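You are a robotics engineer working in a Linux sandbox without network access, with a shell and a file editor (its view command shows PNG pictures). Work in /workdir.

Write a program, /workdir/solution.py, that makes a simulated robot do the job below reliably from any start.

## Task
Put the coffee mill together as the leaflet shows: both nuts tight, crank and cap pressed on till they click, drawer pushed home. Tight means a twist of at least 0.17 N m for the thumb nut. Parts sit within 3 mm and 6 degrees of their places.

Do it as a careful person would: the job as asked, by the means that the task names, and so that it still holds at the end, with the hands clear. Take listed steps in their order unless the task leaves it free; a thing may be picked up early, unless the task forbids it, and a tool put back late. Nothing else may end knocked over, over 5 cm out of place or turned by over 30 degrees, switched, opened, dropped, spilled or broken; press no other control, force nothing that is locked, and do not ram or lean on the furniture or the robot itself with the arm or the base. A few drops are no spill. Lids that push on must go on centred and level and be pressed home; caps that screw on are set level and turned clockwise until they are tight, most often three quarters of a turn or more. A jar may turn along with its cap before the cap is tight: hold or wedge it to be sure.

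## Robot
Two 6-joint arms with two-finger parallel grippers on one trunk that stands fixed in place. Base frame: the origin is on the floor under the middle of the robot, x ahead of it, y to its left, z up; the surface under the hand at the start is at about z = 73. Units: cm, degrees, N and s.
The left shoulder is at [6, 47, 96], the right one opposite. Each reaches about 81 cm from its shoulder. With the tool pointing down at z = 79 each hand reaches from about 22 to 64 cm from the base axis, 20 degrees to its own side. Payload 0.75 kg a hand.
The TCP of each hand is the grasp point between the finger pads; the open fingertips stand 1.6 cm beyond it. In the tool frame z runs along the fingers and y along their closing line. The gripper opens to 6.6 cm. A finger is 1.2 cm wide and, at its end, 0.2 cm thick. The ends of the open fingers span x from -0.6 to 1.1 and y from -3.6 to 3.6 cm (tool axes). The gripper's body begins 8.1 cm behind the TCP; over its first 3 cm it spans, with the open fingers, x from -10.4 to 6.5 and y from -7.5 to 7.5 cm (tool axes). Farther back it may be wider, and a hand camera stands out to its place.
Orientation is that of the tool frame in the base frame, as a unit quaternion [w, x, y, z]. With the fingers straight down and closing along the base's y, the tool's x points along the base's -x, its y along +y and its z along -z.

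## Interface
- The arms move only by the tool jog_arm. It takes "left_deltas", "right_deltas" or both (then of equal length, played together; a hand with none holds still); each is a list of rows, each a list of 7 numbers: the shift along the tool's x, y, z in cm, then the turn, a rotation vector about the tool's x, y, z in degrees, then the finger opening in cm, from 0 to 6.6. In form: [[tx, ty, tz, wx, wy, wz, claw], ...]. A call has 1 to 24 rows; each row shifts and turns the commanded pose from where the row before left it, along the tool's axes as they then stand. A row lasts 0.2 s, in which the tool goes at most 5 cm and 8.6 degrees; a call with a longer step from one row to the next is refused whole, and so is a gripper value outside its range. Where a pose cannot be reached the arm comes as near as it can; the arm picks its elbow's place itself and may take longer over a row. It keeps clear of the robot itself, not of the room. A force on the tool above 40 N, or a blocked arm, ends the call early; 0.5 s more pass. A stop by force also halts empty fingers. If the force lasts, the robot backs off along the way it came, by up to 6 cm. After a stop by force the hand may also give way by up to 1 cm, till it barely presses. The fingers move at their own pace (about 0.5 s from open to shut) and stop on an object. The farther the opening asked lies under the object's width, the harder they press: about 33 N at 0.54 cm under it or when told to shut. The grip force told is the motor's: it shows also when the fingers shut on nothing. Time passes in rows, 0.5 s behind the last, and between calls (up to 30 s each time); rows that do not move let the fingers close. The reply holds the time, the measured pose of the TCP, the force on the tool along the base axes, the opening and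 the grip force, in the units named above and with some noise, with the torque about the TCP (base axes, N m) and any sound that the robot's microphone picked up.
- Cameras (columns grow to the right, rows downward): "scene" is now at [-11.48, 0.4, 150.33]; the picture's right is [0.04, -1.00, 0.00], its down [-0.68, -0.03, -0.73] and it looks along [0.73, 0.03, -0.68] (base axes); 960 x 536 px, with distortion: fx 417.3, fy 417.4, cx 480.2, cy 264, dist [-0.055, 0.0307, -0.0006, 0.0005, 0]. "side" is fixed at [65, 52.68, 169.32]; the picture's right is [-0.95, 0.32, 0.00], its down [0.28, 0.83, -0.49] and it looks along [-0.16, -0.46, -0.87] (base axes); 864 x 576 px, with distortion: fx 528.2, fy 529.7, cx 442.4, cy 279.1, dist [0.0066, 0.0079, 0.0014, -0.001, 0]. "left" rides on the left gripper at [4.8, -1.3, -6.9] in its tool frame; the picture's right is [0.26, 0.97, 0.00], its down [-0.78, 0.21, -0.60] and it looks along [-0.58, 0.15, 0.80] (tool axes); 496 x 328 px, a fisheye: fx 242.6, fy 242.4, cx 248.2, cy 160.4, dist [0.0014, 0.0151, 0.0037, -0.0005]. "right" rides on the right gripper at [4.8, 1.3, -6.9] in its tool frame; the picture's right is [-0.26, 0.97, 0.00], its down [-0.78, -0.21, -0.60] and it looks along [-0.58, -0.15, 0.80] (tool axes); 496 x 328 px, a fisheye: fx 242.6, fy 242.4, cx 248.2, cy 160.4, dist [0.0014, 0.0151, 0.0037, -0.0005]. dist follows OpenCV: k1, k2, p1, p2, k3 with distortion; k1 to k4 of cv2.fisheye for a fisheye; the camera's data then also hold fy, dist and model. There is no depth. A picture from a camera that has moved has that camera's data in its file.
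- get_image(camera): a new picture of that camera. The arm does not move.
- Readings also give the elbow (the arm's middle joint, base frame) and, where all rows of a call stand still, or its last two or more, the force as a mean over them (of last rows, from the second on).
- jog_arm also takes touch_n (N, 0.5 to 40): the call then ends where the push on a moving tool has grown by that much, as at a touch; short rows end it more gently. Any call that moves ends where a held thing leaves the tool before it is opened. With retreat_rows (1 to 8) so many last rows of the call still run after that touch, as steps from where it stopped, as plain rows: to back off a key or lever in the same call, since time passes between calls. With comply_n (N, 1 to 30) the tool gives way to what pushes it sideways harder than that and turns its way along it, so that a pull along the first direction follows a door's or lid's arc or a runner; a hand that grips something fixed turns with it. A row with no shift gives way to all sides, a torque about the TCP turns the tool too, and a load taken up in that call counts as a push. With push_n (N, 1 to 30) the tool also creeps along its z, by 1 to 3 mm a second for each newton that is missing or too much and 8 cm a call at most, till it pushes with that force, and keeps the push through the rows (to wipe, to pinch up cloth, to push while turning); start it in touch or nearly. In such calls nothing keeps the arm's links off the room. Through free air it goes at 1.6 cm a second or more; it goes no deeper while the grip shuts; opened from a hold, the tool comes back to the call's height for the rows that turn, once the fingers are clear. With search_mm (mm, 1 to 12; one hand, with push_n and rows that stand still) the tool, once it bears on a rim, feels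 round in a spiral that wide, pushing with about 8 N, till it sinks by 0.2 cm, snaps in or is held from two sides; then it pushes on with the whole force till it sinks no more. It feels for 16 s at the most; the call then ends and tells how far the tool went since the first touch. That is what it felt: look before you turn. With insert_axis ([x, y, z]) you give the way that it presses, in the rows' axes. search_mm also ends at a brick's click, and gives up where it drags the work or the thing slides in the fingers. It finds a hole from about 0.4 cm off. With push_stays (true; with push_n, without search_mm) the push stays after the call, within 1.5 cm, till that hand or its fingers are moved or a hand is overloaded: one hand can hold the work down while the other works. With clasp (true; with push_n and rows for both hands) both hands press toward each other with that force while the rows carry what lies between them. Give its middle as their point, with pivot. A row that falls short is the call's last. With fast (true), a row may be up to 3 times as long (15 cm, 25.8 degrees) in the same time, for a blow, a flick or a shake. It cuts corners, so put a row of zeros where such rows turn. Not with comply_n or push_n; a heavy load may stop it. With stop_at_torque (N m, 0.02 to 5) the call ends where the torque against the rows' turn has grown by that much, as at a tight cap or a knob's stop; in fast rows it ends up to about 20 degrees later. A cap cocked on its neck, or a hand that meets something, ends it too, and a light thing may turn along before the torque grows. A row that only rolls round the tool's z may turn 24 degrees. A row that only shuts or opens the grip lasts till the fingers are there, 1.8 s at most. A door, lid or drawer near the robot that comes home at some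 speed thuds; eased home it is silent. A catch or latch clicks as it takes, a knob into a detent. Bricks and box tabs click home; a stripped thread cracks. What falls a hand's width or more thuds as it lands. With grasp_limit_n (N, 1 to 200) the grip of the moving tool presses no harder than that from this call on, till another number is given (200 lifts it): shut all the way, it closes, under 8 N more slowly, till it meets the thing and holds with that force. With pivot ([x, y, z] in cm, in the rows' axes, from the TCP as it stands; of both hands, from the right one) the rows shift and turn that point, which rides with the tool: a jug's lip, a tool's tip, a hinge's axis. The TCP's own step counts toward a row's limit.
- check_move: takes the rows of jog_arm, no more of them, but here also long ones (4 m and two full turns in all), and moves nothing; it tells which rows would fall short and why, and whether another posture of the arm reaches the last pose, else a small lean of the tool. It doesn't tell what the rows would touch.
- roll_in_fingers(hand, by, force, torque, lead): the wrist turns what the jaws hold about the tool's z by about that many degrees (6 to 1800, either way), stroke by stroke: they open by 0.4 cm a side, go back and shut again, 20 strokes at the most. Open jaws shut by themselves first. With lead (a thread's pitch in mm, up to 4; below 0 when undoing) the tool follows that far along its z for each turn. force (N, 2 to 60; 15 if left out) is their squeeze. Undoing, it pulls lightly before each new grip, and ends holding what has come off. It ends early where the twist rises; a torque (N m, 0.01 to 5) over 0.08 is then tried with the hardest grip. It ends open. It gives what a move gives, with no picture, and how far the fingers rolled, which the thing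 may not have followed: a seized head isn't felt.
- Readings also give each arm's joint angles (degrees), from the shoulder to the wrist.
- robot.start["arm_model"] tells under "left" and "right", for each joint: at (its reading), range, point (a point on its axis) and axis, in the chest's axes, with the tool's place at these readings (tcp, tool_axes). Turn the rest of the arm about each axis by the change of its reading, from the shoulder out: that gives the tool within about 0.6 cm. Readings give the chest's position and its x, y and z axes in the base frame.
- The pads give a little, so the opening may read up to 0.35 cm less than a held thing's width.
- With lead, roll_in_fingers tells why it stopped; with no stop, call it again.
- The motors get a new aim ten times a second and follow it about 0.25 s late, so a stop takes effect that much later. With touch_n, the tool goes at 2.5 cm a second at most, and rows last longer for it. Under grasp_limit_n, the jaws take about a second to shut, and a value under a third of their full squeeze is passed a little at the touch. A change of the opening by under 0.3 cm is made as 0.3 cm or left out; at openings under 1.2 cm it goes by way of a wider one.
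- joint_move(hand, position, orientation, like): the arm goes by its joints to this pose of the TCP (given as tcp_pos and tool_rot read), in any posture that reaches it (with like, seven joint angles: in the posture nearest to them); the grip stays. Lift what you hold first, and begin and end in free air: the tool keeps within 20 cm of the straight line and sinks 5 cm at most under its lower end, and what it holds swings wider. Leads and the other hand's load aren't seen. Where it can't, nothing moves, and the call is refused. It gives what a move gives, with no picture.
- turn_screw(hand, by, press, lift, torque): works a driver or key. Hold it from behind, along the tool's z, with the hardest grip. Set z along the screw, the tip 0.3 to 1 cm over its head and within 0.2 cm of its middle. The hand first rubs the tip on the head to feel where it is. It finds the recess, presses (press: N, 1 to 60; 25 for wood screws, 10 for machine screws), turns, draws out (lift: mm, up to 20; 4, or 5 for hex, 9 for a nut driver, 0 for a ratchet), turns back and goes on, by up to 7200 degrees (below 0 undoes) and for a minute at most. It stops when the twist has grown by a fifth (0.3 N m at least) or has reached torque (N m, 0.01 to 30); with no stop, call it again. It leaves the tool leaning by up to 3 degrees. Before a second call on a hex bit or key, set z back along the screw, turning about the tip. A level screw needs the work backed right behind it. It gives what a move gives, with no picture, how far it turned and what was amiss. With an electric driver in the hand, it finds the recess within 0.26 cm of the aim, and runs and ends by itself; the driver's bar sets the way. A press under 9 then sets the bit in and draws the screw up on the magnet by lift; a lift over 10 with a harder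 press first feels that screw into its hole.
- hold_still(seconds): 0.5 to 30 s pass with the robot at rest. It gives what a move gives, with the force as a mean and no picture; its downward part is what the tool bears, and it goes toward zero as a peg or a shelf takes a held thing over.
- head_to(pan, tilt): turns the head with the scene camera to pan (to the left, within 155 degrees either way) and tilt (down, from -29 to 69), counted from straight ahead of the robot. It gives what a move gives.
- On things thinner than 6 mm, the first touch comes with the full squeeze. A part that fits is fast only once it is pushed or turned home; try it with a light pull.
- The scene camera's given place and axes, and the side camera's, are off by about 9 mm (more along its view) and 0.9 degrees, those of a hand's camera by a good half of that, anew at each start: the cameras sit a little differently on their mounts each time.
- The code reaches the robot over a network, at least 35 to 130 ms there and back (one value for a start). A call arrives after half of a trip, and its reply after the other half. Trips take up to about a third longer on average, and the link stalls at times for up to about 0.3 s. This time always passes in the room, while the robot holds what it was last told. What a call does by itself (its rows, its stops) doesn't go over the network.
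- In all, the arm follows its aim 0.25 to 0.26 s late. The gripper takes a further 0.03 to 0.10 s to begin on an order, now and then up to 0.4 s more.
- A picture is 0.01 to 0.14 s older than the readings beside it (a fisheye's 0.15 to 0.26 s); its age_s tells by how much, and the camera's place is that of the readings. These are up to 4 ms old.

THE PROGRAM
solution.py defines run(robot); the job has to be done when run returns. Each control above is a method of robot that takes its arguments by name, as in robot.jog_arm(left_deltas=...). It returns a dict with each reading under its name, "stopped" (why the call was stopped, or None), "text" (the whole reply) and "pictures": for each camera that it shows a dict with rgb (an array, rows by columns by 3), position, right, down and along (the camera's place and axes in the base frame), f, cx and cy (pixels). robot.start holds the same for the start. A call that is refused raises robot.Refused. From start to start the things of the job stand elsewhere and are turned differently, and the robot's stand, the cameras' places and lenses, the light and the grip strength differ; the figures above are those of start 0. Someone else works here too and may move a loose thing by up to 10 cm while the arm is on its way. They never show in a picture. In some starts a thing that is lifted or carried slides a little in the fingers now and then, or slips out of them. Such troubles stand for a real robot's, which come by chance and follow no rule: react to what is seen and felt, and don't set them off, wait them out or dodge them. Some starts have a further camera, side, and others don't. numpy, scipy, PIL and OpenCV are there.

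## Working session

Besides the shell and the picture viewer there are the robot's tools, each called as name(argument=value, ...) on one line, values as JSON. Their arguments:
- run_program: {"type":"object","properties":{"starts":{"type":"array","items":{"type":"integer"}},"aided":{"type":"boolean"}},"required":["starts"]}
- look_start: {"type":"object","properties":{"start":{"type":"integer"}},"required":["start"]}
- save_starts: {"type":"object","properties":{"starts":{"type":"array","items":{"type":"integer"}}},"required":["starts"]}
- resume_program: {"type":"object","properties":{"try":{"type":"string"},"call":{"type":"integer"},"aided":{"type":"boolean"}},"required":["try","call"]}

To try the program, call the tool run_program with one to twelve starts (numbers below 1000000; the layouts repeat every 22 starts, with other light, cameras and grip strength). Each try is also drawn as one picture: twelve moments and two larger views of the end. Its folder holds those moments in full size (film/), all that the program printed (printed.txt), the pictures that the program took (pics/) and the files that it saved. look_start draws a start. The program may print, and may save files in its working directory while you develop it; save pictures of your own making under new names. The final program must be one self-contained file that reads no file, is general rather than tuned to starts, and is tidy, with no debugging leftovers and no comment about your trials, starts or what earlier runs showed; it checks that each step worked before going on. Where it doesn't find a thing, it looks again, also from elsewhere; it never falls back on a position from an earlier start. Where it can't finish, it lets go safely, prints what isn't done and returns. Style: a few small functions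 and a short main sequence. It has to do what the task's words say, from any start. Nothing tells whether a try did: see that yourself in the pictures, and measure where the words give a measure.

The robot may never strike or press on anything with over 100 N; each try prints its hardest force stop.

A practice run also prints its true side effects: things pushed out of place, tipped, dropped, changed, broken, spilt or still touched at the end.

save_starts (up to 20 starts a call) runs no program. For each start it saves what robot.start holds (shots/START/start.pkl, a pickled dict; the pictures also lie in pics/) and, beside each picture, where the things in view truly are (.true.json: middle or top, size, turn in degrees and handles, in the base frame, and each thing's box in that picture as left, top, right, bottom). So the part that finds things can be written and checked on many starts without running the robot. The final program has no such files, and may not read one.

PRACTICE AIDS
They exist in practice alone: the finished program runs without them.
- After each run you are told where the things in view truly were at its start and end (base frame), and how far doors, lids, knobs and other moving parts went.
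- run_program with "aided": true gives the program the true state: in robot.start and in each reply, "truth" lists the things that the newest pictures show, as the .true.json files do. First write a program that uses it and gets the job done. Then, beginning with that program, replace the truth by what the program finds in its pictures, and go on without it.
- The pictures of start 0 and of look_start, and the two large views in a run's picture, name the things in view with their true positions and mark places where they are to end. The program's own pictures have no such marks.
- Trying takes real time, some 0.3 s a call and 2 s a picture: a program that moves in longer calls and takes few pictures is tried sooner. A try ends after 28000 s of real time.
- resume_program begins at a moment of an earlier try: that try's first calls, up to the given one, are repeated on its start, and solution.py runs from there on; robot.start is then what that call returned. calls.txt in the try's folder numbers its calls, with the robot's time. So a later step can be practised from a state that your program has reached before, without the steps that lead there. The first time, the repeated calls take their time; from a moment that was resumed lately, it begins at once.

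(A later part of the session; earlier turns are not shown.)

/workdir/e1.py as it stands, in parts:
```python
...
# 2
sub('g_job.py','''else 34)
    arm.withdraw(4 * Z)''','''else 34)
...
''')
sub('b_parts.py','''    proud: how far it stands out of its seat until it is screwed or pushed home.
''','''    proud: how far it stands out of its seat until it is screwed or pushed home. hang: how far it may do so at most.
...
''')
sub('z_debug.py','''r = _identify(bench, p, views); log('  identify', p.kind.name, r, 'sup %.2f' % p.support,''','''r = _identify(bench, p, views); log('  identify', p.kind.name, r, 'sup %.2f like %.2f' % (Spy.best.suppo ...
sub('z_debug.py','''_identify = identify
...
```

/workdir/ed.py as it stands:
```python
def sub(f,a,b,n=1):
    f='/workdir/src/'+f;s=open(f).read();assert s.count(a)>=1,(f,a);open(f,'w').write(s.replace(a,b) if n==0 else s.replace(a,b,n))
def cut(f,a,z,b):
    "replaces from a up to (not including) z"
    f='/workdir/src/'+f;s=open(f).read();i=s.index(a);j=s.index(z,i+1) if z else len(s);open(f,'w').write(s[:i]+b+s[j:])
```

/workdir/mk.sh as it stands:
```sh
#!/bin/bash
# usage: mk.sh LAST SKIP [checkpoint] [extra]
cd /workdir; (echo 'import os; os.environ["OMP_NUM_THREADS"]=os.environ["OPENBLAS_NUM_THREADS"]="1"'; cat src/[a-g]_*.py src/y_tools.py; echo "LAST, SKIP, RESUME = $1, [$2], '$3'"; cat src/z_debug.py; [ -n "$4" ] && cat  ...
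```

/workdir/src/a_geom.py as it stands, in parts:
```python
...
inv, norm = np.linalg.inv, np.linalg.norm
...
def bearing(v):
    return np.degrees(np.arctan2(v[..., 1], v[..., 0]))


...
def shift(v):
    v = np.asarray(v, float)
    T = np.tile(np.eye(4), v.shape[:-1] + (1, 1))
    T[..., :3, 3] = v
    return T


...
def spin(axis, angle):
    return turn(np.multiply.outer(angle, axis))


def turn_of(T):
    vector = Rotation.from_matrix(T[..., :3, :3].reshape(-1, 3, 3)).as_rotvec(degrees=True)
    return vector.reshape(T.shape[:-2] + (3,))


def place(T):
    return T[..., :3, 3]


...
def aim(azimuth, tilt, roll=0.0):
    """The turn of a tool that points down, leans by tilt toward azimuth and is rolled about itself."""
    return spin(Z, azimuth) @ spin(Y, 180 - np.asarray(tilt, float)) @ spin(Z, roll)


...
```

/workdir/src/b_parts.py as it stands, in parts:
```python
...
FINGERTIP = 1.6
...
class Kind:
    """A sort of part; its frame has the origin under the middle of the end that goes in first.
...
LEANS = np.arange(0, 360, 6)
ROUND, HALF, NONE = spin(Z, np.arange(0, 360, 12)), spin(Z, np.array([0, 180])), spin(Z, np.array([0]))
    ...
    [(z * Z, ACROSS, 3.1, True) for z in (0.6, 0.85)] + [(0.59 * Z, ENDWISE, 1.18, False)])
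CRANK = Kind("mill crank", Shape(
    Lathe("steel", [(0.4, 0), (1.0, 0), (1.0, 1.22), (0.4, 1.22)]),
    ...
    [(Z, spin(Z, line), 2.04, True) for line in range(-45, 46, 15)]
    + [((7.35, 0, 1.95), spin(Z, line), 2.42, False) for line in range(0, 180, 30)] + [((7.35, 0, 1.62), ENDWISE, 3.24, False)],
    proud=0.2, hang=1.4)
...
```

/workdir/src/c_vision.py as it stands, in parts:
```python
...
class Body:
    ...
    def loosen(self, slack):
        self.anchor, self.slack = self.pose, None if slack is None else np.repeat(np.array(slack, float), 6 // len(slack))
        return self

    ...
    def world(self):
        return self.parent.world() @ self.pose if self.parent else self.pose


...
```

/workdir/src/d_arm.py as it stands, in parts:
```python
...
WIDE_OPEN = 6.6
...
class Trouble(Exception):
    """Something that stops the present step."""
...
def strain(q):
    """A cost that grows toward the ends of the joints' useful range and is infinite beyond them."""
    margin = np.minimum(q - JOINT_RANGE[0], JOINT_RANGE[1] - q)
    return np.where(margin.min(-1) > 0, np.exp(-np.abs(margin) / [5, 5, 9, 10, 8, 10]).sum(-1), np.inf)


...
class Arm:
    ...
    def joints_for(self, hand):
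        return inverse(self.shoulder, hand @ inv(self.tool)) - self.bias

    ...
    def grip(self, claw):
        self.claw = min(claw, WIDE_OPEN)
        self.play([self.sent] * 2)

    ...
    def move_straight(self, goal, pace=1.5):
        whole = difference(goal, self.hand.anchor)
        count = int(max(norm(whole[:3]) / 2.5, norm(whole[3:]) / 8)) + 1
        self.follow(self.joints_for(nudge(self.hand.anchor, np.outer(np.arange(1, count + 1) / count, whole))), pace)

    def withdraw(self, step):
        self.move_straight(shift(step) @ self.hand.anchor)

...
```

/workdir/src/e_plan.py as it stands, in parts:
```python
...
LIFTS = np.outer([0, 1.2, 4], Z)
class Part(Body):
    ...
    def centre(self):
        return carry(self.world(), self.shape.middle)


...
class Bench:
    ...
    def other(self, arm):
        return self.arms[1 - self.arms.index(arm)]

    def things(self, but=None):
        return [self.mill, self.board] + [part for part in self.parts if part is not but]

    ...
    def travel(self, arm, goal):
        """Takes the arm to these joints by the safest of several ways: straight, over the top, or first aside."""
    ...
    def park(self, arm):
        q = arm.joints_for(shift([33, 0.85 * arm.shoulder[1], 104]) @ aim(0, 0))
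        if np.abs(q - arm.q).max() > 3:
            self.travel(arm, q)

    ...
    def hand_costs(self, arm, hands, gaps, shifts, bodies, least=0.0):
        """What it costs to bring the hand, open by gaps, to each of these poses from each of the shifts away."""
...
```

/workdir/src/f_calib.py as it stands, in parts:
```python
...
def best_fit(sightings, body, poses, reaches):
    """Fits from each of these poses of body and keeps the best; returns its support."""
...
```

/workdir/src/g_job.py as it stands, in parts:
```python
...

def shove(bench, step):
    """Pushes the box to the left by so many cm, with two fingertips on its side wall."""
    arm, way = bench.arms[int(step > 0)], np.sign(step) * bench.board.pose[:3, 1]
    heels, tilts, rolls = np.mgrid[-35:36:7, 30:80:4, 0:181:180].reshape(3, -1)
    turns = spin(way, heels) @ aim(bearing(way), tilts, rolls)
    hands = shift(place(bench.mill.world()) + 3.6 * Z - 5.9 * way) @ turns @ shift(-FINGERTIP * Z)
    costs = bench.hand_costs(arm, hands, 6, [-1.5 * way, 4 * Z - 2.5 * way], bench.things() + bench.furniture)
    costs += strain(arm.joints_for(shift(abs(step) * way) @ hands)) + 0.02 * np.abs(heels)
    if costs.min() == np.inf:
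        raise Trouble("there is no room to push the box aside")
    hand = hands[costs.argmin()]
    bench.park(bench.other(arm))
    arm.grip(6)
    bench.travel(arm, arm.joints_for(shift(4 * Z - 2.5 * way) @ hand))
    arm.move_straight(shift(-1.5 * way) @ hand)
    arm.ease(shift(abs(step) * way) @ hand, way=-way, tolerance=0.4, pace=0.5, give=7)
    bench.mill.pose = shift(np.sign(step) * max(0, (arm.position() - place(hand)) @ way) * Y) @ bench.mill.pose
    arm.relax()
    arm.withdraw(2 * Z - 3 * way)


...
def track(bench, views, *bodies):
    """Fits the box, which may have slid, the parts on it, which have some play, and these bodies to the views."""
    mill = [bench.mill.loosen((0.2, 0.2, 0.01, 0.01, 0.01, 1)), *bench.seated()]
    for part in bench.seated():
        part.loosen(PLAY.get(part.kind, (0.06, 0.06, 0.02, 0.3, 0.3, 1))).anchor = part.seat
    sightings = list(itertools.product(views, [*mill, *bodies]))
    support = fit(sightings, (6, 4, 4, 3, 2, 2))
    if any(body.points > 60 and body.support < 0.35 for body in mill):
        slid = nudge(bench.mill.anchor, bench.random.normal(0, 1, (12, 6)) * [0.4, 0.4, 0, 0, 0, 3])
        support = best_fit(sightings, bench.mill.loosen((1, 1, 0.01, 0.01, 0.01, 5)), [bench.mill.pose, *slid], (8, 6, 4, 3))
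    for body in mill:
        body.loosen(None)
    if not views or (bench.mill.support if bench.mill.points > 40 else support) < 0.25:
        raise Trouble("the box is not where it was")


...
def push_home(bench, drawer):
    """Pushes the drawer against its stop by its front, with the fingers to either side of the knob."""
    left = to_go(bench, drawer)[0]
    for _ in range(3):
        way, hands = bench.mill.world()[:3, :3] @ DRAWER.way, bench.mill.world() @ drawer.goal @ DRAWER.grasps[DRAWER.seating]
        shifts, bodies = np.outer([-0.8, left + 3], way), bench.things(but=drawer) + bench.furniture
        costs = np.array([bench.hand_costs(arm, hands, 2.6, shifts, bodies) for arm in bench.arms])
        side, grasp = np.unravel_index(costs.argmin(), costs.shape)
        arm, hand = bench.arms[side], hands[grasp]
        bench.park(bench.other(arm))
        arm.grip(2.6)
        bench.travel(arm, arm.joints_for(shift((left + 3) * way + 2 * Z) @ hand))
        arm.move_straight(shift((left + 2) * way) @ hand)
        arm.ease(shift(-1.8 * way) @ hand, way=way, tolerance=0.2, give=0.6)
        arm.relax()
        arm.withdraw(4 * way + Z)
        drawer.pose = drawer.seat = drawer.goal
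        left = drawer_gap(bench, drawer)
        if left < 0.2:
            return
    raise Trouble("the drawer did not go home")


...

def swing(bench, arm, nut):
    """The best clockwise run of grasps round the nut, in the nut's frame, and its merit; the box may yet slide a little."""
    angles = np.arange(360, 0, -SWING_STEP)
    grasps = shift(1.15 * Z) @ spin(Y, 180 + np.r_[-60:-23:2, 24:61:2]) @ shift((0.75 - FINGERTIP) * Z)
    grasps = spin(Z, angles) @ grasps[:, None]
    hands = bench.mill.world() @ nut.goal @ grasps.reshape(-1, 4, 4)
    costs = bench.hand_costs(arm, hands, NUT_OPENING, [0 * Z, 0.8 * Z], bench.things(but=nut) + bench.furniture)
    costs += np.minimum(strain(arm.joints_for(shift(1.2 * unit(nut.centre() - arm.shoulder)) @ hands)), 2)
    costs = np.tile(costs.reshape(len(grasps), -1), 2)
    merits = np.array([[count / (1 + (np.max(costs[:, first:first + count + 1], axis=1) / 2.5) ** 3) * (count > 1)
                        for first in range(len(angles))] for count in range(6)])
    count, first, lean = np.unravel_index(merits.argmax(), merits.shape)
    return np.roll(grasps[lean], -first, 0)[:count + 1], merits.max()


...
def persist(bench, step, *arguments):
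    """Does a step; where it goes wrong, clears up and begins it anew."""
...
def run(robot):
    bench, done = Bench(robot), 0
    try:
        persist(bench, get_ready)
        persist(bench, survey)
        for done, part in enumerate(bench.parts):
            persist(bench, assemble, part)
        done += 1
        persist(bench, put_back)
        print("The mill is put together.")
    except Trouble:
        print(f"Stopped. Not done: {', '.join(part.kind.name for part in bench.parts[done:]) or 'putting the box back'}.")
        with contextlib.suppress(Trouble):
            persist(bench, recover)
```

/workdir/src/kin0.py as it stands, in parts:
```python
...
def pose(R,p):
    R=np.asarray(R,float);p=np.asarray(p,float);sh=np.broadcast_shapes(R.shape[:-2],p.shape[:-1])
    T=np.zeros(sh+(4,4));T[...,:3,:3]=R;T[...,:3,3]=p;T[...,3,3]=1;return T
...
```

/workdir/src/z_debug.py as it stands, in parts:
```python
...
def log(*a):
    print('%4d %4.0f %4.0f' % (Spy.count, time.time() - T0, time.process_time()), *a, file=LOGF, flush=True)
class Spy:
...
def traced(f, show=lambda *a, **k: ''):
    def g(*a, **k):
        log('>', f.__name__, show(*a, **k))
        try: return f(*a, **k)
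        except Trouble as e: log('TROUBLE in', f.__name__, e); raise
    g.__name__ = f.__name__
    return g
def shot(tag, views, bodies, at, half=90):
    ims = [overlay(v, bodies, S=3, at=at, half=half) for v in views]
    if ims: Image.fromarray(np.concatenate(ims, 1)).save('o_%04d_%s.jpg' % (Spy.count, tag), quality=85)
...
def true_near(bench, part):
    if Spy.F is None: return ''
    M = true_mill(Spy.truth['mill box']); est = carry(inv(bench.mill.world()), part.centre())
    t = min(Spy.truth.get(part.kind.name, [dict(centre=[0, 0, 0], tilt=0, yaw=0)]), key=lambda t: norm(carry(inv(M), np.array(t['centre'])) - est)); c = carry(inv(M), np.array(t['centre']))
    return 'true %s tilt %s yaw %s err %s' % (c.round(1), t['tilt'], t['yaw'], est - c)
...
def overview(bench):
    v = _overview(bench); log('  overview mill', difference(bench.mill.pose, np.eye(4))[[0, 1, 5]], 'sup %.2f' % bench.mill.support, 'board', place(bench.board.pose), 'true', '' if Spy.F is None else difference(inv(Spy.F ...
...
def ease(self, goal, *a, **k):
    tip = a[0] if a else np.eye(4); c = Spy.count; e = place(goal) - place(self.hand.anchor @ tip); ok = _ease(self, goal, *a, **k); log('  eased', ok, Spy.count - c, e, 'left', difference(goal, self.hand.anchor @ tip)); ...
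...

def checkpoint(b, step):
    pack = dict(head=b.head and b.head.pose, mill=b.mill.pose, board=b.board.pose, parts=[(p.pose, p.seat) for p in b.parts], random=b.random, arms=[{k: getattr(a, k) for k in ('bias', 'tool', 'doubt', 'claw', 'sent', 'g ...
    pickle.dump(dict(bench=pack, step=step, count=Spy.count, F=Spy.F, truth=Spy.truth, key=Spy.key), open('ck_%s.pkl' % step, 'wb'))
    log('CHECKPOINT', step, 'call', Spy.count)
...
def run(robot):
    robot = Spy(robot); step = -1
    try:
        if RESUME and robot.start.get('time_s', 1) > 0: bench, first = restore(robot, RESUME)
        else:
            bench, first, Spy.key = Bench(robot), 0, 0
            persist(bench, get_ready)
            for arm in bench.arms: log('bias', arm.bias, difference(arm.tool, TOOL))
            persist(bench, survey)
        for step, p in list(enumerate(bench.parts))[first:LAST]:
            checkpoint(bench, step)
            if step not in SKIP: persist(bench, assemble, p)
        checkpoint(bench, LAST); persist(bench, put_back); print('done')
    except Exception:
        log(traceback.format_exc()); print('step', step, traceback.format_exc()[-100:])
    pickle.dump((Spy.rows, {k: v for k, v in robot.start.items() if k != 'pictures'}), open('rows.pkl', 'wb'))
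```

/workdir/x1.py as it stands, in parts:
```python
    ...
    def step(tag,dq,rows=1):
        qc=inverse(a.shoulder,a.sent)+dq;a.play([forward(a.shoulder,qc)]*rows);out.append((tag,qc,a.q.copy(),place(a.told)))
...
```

```bash
cd /workdir && cat > /tmp/e.py <<'EOF'
from ed import *
sub('g_job.py','(12, 6)) * [0.4, 0.4, 0, 0, 0, 3])','(30, 6)) * [0.4, 0.4, 0, 0, 0, 3])')
sub('g_job.py','bench.random.normal(0, 1, (30, 6)) * [0.4, 0.4, 0, 0, 0, 3])','bench.random.normal(0, (0.4, 0.4, 0, 0, 0, 3), (30, 6)))')
sub('g_job.py','''def shove(bench, step):''','''def approach(bench, hands, gap, shifts, bodies, extra=0.0):
    """Chooses the arm and the hand pose that cost least, and brings that hand to the last of the shifts from there."""
    costs = np.array([bench.hand_costs(arm, hands, gap, shifts, bodies + bench.furniture) for arm in bench.arms]) + extra
    if costs.min() == np.inf:
        raise Trouble("there is no room for either hand")
    side, best = np.unravel_index(costs.argmin(), costs.shape)
    arm = bench.arms[side]
    bench.park(bench.other(arm))
    arm.grip(gap)
    bench.travel(arm, arm.joints_for(shift(shifts[-1]) @ hands[best]))
    return arm, hands[best]


def shove(bench, step):''')
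cut('g_job.py','''    arm, way = bench.arms[int(step > 0)]''','''    arm.move_straight(shift(-1.5 * way) @ hand)''','''    way = np.sign(step) * bench.board.pose[:3, 1]
    heels, tilts, rolls = np.mgrid[-35:36:7, 30:80:4, 0:181:180].reshape(3, -1)
    turns = spin(way, heels) @ aim(bearing(way), tilts, rolls)
    hands = shift(place(bench.mill.world()) + 3.6 * Z - 5.9 * way) @ turns @ shift(-FINGERTIP * Z)
    at_end = np.array([strain(arm.joints_for(shift(abs(step) * way) @ hands)) for arm in bench.arms])
    arm, hand = approach(bench, hands, 6, [-1.5 * way, 4 * Z - 2.5 * way], bench.things(), at_end + 0.02 * np.abs(heels))
''')
cut('g_job.py','''        shifts, bodies = np.outer([-0.8, left + 3], way)''','''        arm.move_straight(shift((left + 2) * way) @ hand)''','''        arm, hand = approach(bench, hands, 2.6, [-0.8 * way, (left + 3) * way, (left + 3) * way + 2 * Z], bench.things(but=drawer))
''')
sub('g_job.py','''def swing(bench, arm, nut):''','''def square_crank(bench):
    """Where the pressing has swung the crank, takes its knob between the fingers, which bring it back as they close."""
    crank = next(part for part in bench.parts if part.kind is CRANK)
    for _ in range(3):
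        views = look_closely(bench, crank)
        track(bench, views)
        swings = spin(Z, np.arange(-16, 17, 4)) @ crank.goal
        best_fit([(view, crank.loosen((0.1, 0.1, 0.1, 1, 1, 15))) for view in views], crank, swings, (6, 4, 3))
        if abs(turn_of(crank.pose @ inv(crank.goal))[2]) < 3.5:
            return
        hands = bench.mill.world() @ crank.goal @ shift(KNOB) @ HALF[:, None] @ spin(Y, LEANS) @ shift(-0.7 * Z)
        arm, hand = approach(bench, hands.reshape(-1, 4, 4), WIDE_OPEN, LIFTS, bench.things())
        arm.move_straight(shift(Z) @ hand)
        arm.ease(hand)
        for claw in (2.5, WIDE_OPEN):
            arm.grip(claw)
        arm.withdraw(4 * Z)
    raise Trouble("the crank would not stay square to the box")


def swing(bench, arm, nut):''')
sub('b_parts.py','''CRANK = Kind(''','''KNOB = (7.35, 0, 1.95)
CRANK = Kind(''')
sub('b_parts.py','[((7.35, 0, 1.95), spin','[(KNOB, spin')
sub('g_job.py','''        done += 1
        persist(bench, put_back)
''','''        done += 1
        persist(bench, put_back)
        persist(bench, square_crank)
''')
sub('z_debug.py',"persist(bench, put_back); print('done')","persist(bench, put_back); persist(bench, square_crank); print('done')")
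sub('z_debug.py',"def checkpoint(b, step):","""_look = look_closely
def look_closely(bench, p):
    if p.kind is CRANK and p.seat is not None: log('  crank yaw was %.1f' % turn_of(p.pose @ inv(p.goal))[2])
    return _look(bench, p)
_square = square_crank
def square_crank(bench):
    try: _square(bench)
    finally: p = bench.parts[7]; log('  crank yaw %.1f sup %.2f' % (turn_of(p.pose @ inv(p.goal))[2], p.support), true_near(bench, p), Spy.truth.get('mill box')); shot('square', bench.views, [bench.mill, p], p.centre())
approach = traced(approach)
def checkpoint(b, step):""")
EOF
python3 /tmp/e.py; cat t_mock.py; sed -n '/^def run/,$p' src/g_job.py
```

```text
"""kinematic dry run: no pictures, no contact"""
import dev
from dev import *
class Mock(Fake):
    Refused=KeyError
    def __init__(s,n):
        super().__init__(n);s.state=dict(s.start);s.calls=0
    def attach(s,b): s.b=b;s.sent={a.side:a.sent for a in b.arms}
    def jog_arm(s,**k):
        side='left' if 'left_deltas' in k else 'right';arm=s.b.arms[side=='right'];T=s.sent[side];s.calls+=1;q=arm.q
        for r in k[side+'_deltas']:
            assert norm(r[:3])<=5 and norm(r[3:6])<=8.6 and 0<=r[6]<=6.6
            T=T@shift(r[:3])@turn(r[3:6]);a=inverse(arm.shoulder,T);sag,play=lag(a);q=np.clip(q,a-sag-play,a-sag+play)
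        P=forward(arm.shoulder,q)
        s.sent[side]=P if 'push_n' in k else T
        s.state.update({side+'_tcp_pos':place(P).tolist(),side+'_tool_rot':np.roll(Rotation.from_matrix(P[:3,:3]).as_quat(),1).tolist(),side+'_finger_gap':r[6] or s.width,'stopped':None,'text':'snap' if s.pressing else '',side+'_torque':[0,0,s.calls*.02]})
        return dict(s.state)
def fake_fit(sightings,*a):
    for v,b in sightings:b.support=.8;b.points=100
    return .8
def fake_best(sightings,body,poses,r):
    body.pose=poses[0 if body.kind is DRAWER and len(poses)>10 else -1 if len(poses)==2 and r[0]==6 and body.slack[0]==.4 else 0]
    return fake_fit(sightings)
dev.fit,dev.best_fit=fake_fit,fake_best;dev.recentre=lambda v,b,r:b.pose;dev.locate=lambda b,p:loc(b,p);dev.overview=lambda b:[b.park(a) for a in b.arms]
def loc(b,p):
    dev.overview(b)
    if R.picked is p and norm(to_go(b,p))>3:
        r=min(p.kind.rests,key=lambda r:abs(r[2,2]-p.pose[2,2])+abs(r[2,1]-p.pose[2,1]));T=spin(Z,bearing(p.pose[:,0]))@r
        p.pose=resting(p.kind,T,np.r_[p.centre()[:2],place(b.board.pose)[2]+TABLE])
Bench.snap=lambda s,a:None
_pick=dev.pick
def pk(b,a,p,g,h): R.width=p.kind.widths[g];R.picked=p;print(' pick',a.side[0],end='');_pick(b,a,p,g,h)
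dev.pick=pk
_press=Arm.press
def pr(s,*a): R.pressing=1;_press(s,*a);R.pressing=0
Arm.press=pr
_tr=dev.track
def tr(b,v,*a):
    _tr(b,v,*a)
    for p in b.seated():
        if p.kind is NUT and not a:p.pose=p.goal
dev.track=tr
_sh=dev.shove
def sh(b,s):print(' shove',s,end='');_sh(b,s)
dev.shove=sh
_tt=dev.turn_until_tight
def tt(b,a,n,g):print(' turn',a.side[0],len(g)-1,'tilt %.0f'%angle_between(axis_z(g[0]),-Z),'elbow',a.joints_for(b.mill.world()@n.goal@g)[[0,-1],2].round(),'pitch',a.joints_for(b.mill.world()@n.goal@g)[[0,-1],4].round(),end='');R.width=2.4;_tt(b,a,n,g)
dev.turn_until_tight=tt
for n in map(int,sys.argv[1:]):
    R=Mock(n);R.pressing=0;R.picked=None;R.width=0;b=Bench(R);R.attach(b);b.board.pose=pickle.load(open(f'data/{n}.pkl','rb'))['bench']['board'];G=pickle.load(open(f'data/gt{n}.pkl','rb'))
    for p in b.parts:
        g=[g for g in G if g['name']==p.kind.name and g['idx'][0]==0][0];G=[h for h in G if h is not g];p.pose=g['pose']
    for p in b.parts:
        t=time.time();print(n,p.kind.name,end='');persist(b,assemble,p);print(' calls',R.calls,'%.0fs'%(time.time()-t))
    persist(b,put_back);print(' box',place(b.mill.pose))
def run(robot):
    bench, done = Bench(robot), 0
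    try:
        persist(bench, get_ready)
        persist(bench, survey)
        for done, part in enumerate(bench.parts):
            persist(bench, assemble, part)
        done += 1
        persist(bench, put_back)
        persist(bench, square_crank)
        print("The mill is put together.")
    except Trouble:
        print(f"Stopped. Not done: {', '.join(part.kind.name for part in bench.parts[done:]) or 'putting the box back'}.")
        with contextlib.suppress(Trouble):
            persist(bench, recover)
```

```bash
cd /workdir && cat > /tmp/e.py <<'EOF'
from ed import *
cut('g_job.py','def run(robot):',None,'''def run(robot):
    bench = Bench(robot)
    steps = [("finding the mill", get_ready), ("finding the parts", survey),
             *[(f"fitting the {part.kind.name}", assemble, part) for part in bench.parts],
             ("squaring the crank", square_crank), ("putting the box back", put_back)]
    try:
        while steps:
            persist(bench, *steps[0][1:])
            del steps[0]
        print("The mill is put together.")
    except Trouble:
        print(f"Stopped. Not done: {', '.join(step[0] for step in steps)}.")
        with contextlib.suppress(Trouble):
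            persist(bench, recover)
''')
sub('g_job.py','''    crank = next(part for part in bench.parts if part.kind is CRANK)
''','''    crank = next(part for part in bench.parts if part.kind is CRANK)
    overview(bench)
''')
sub('z_debug.py',"persist(bench, put_back); persist(bench, square_crank); print('done')","persist(bench, square_crank); persist(bench, put_back); print('done')")
EOF
python3 /tmp/e.py; sed -i "s/persist(b,put_back);print/\n    try: persist(b,square_crank)\n    except Trouble: pass\n    persist(b,put_back);print/" t_mock.py; sed -i 's/^    $//' t_mock.py; sed -i 's/^dev.fit,dev.best_fit=/dev.look_closely=lambda b,p:[None]\ndev.fit,dev.best_fit=/' t_mock.py;  python3 t_mock.py 13 2>&1 | tail -22; ./mk.sh 10 "" /workdir/runs/042_start123/ck_10.pkl
```

```text
13 burr spindle pick l calls 35 0s
13 burr ring pick l calls 89 1s
13 bean hopper pick r calls 144 1s
13 thumb nut pick r turn l 5 tilt 36 elbow [61. 62.] pitch [39. 37.] calls 240 3s
13 thumb nut pick r turn r 4 tilt 48 elbow [51. 76.] pitch [56. 21.] calls 344 3s
13 hopper lid pick r calls 400 1s
13 setting collar pick r calls 449 1s
13 mill crank pick l pick r pick l calls 567 4s
13 spindle cap shove 6 pick r calls 646 1s
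13 grounds drawer pick r calls 745 1s
Setback: the crank would not stay square to the box.
Setback: the crank would not stay square to the box.
Setback: the crank would not stay square to the box.
Setback: the crank would not stay square to the box.
Setback: the crank would not stay square to the box.
Setback: the crank would not stay square to the box.
Setback: the crank would not stay square to the box.
Setback: the crank would not stay square to the box.
Setback: the crank would not stay square to the box.
Setback: the crank would not stay square to the box.
 shove -5.924346827820093 box [0.   0.07 0.  ]
2154 solution.py
```

resume_program(try="042_start123", call=1421, aided=true)

```text
start 123: the program ran to its end; ended at 2666 s after 67 calls; force stops 0; side effects: none; picture: runs/043_start123/film.png
truly, at the start (base frame, cm): burr spindle middle [62.4, 28.6, 79.5], turned -67.0 degrees; burr ring middle [50.0, 17.0, 75.3], turned -90.0 degrees; bean hopper middle [64.0, -35.2, 77.2], turned -144.0 degrees; hopper lid middle [51.2, -31.7, 75.4], turned -178.0 degrees; setting collar middle [40.7, -7.9, 74.5], turned -140.0 degrees; grounds drawer middle [50.1, -19.1, 76.4], turned 49.0 degrees; thumb nut middle [47.8, -40.6, 74.0], turned -111.0 degrees; thumb nut middle [42.1, -1.9, 75.3], turned 48.0 degrees; mill crank middle [62.9, 14.6, 75.6], turned 92.0 degrees; spindle cap middle [64.8, -6.9, 75.4], turned -26.0 degrees; mill box middle [55.5, -4.5, 79.1], turned -90.0 degrees; coffee mill board middle [54.5, -4.5, 73.7], turned -90.0 degrees
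truly, at the end (base frame, cm): burr spindle middle [56.2, -4.8, 87.2], turned -29.0 degrees; burr ring middle [56.2, -4.7, 83.6], turned -159.0 degrees; bean hopper middle [56.2, -4.8, 84.8], turned -45.0 degrees; hopper lid middle [56.2, -4.9, 87.7], turned 157.0 degrees; setting collar middle [56.2, -4.9, 89.2], turned 130.0 degrees; grounds drawer middle [53.5, -4.5, 77.4], turned -90.0 degrees; thumb nut middle [60.6, -9.1, 83.3], turned 28.0 degrees; thumb nut middle [51.8, -0.3, 83.3], turned 27.0 degrees; mill crank middle [56.4, -8.8, 91.4], turned -87.0 degrees; spindle cap middle [56.2, -5.1, 92.1], turned -60.0 degrees
done
```

```bash
cd /workdir; cut -c1-200 runs/043_start123/log.txt | grep -v followed | head -50; ls runs/043_start123/
```

```text
1421 2019    2 CHECKPOINT 10 call 1421
1422 2020    2    jog l 20 claw 6.6  pos [32.89, 40.3, 103.86] F [7.6, -2.6, 1.5] M [0.03, -0.23, -0.01] gap 6.61 0.0 
1423 2021    2    jog r 14 claw 6.6  pos [37.58, -10.39, 112.01] F [8.4, 6.0, 2.2] M [-0.04, 0.17, 0.13] gap 6.55 0.1 
1424 2022    2    jog r 14 claw 6.6  pos [33.68, -40.2, 103.75] F [7.9, 1.8, 2.0] M [0.13, -0.17, 0.05] gap 6.55 0.1 
1426 2024    2   overview mill [0.61 6.31 0.41] sup 0.59 board [55.93 -4.72 74.55] true [0.6 6.4 0. ]
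1426 2024    2   crank yaw was -0.1
1427 2024    2    jog r 2 claw 6.6  pos [33.62, -40.31, 103.68] F [6.8, 2.4, 2.1] M [0.09, -0.02, 0.03] gap 6.55 0.1 
1428 2026    2    jog r 21 claw 6.6  pos [52.28, -4.06, 97.03] F [-6.2, -6.5, 1.1] M [-0.17, 0.1, 0.07] gap 6.55 0.1 
1430 2028    2    jog r 18 claw 6.6  pos [54.23, -7.22, 96.71] F [12.2, 6.4, -2.6] M [-0.07, 0.05, 0.18] gap 6.55 0.1 
1431 2029    3 > approach 
1432 2029    3    jog r 2 claw 6.6  pos [54.21, -7.23, 96.83] F [9.5, 6.4, -3.3] M [-0.05, 0.02, 0.02] gap 6.55 0.1 
1433 2030    3    jog r 3 claw 6.6  pos [53.96, -7.36, 98.21] F [7.2, 4.6, -3.9] M [0.08, -0.07, -0.21] gap 6.55 0.0 
1434 2031    3    jog r 11 claw 6.6  pos [55.19, -5.92, 97.12] F [-13.0, -4.4, -1.0] M [0.1, -0.05, -0.22] gap 6.55 0.2 
1435 2031    3    jog r 4 claw 6.6  pos [55.51, -5.77, 94.53] F [-12.5, -6.1, 0.8] M [-0.04, -0.13, -0.16] gap 6.55 0.1 
1436 2032    3    jog r 6 claw 6.6  pos [55.63, -5.72, 91.76] F [1.0, 1.0, 2.8] M [-0.11, 0.08, 0.16] gap 6.55 0.0 
1437 2032    3    jog r 1 claw 6.6  pos [55.47, -5.67, 91.29] F [-0.2, -0.6, 4.0] M [-0.09, -0.07, -0.03] gap 6.55 0.1 
1438 2032    3    jog r 1 claw 6.6  pos [55.38, -5.68, 90.85] F [-3.2, -2.0, 2.5] M [0.0, 0.0, 0.06] gap 6.55 0.0 
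1438 2032    3   eased True 2 [-0.18  0.05 -0.97] left [ 0.03  0.02 -0.06 -0.11 -0.14  0.04]
1439 2033    3    jog r 2 claw 2.5  pos [55.38, -5.67, 90.69] F [-6.4, -2.9, 1.5] M [0.1, -0.03, -0.1] gap 2.55 0.0 
1440 2033    3    jog r 2 claw 6.6  pos [55.37, -5.68, 90.65] F [-6.8, -3.0, 1.6] M [0.08, -0.08, -0.17] gap 6.55 0.0 
1441 2034    3    jog r 6 claw 6.6  pos [55.46, -5.64, 94.69] F [5.9, 3.0, -4.6] M [0.09, -0.08, -0.17] gap 6.55 0.1 
1441 2034    3   crank yaw was 6.3
1442 2034    3    jog r 2 claw 6.6  pos [55.48, -5.64, 94.89] F [13.7, 7.1, -2.2] M [0.0, 0.05, 0.04] gap 6.55 0.1 
1443 2035    3    jog r 3 claw 6.6  pos [55.22, -5.75, 97.46] F [14.7, 7.3, -2.4] M [0.12, -0.07, -0.14] gap 6.55 0.0 
1444 2036    3    jog r 20 claw 6.6  pos [52.61, -3.39, 98.68] F [7.5, 6.4, -1.3] M [-0.08, 0.21, 0.01] gap 6.55 0.0 
1445 2037    3    jog r 3 claw 6.6  pos [52.77, -3.36, 97.21] F [-9.0, -8.8, -2.1] M [0.16, -0.12, 0.01] gap 6.55 0.0 
1447 2038    3    jog r 3 claw 6.6  pos [52.45, -3.66, 98.47] F [13.7, 13.5, 2.2] M [-0.19, 0.07, -0.02] gap 6.55 0.0 
1448 2039    3    jog r 20 claw 6.6  pos [55.82, -7.38, 96.53] F [0.9, -0.1, 3.3] M [-0.13, 0.04, 0.17] gap 6.55 0.1 
1449 2040    3    jog r 3 claw 6.6  pos [56.07, -7.23, 95.36] F [-12.4, -6.1, 0.1] M [0.12, 0.12, 0.11] gap 6.55 0.1 
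1450 2041    4   crank yaw -0.9 sup 0.64 true [ 0. -4. 17.] tilt 1 yaw -91.0 err [-0.09  0.13 -0.1 ] [{'name': 'mill box', 'centre': [56.1, 1.9, 79.1], 'size': [12.8, 12.8, 9.3], 'yaw': -90.0, 'tilt':
1451 2043    4    jog r 24 claw 6.6  pos [33.72, -40.24, 103.91] F [7.7, 1.1, 0.8] M [0.17, -0.2, 0.01] gap 6.55 0.0 
1452 2043    4    jog r 1 claw 6.6  pos [33.66, -40.35, 103.9] F [7.9, 2.5, 1.7] M [0.12, -0.18, 0.03] gap 6.55 0.1 
1454 2045    4   overview mill [0.62 6.31 0.44] sup 0.59 board [55.92 -4.72 74.55] true [0.6 6.4 0. ]
1454 2045    4 > shove -6.307799359907017
1454 2045    4 > approach 
1455 2045    4    jog l 2 claw 6.0  pos [32.58, 40.29, 103.91] F [1.4, 0.5, -1.6] M [-0.13, -0.01, 0.01] gap 5.99 0.0 
1456 2047    4    jog l 24 claw 6.0  pos [56.05, 11.6, 82.98] F [-9.9, 4.4, 4.4] M [0.09, 0.09, -0.22] gap 5.99 0.2 
1457 2047    4    jog l 8 claw 6.0  pos [56.27, 10.5, 79.03] F [-9.9, 4.7, 5.0] M [0.08, 0.1, -0.21] gap 5.99 0.1 
1458 2048    4    jog l 1 claw 6.0  pos [56.16, 9.86, 79.07] F [-11.3, 5.5, 3.3] M [-0.1, 0.17, -0.14] gap 5.99 0.1 
1459 2048    4    jog l 1 claw 6.0  pos [56.19, 9.33, 78.91] F [-10.8, 6.3, 3.5] M [-0.09, 0.11, -0.02] gap 5.99 0.1 
1460 2049    4    jog l 1 claw 6.0  pos [56.33, 9.17, 78.81] F [-10.6, 6.4, 3.5] M [-0.06, 0.16, -0.09] gap 5.99 0.1 
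1461 2049    4    jog l 1 claw 6.0  pos [56.52, 9.15, 78.83] F [-12.4, 7.3, 4.1] M [-0.06, -0.06, 0.08] gap 5.99 0.0 
1462 2050    4    jog l 1 claw 6.0  pos [56.61, 9.15, 78.76] F [-12.7, 9.0, 4.5] M [0.17, -0.17, -0.01] gap 5.99 0.1 
1463 2051    4    jog l 1 claw 6.0  pos [56.73, 9.17, 78.79] F [0.4, 6.2, 1.7] M [0.17, 0.11, -0.33] gap 5.99 0.0 
1464 2052    4    jog l 1 claw 6.0  pos [56.69, 9.17, 78.79] F [-8.2, 11.0, 2.2] M [-0.02, -0.12, 0.04] gap 5.99 0.1 
1465 2053    4    jog l 1 claw 6.0  pos [56.79, 9.15, 78.88] F [3.2, 7.2, 1.8] M [0.18, 0.08, -0.46] gap 5.99 0.1 
1466 2054    4    jog l 1 claw 6.0  pos [56.62, 9.07, 78.91] F [-3.9, 9.7, 3.9] M [0.17, -0.09, -0.24] gap 5.99 0.0 
1467 2055    4    jog l 1 claw 6.0  pos [56.63, 9.06, 78.9] F [-10.6, 15.4, 4.0] M [-0.03, 0.13, -0.18] gap 5.99 0.0 
1468 2057    4    jog l 1 claw 6.0  pos [56.28, 8.38, 78.9] F [-8.8, 13.9, 3.3] M [0.05, 0.09, -0.04] gap 5.99 0.0 
1469 2058    5    jog l 1 claw 6.0  pos [56.34, 8.16, 78.68] F [-12.4, 16.6, 3.7] M [-0.06, -0.1, 0.36] gap 5.99 0.1 
calls.txt
ck_10.pkl
film
film.png
log.txt
o_1450_square.jpg
pics
printed.txt
rows.pkl
solution.py
```

```bash
cd /workdir && cat > /tmp/e.py <<'EOF'
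from ed import *
sub('g_job.py','''    crank = next(part for part in bench.parts if part.kind is CRANK)
    overview(bench)
''','''    crank = next(part for part in bench.parts if part.kind is CRANK)
''')
sub('g_job.py','''("squaring the crank", square_crank), ("putting the box back", put_back)]''','''("putting the box back", put_back), ("squaring the crank", square_crank), ("taking the hands clear", recover)]''')
sub('g_job.py','Where the pressing has swung the crank, takes','Where the crank has swung aside, takes')
sub('z_debug.py',"persist(bench, square_crank); persist(bench, put_back); print('done')","persist(bench, put_back); persist(bench, square_crank); persist(bench, recover); print('done')")
EOF
python3 /tmp/e.py; ./mk.sh 10 ""; cp -r src bak/src_0013; df -h /workdir | tail -1; du -sh runs
```

```text
2153 solution.py
/dev/vda        252G   11G   72G  13% /
8.1G	runs
```

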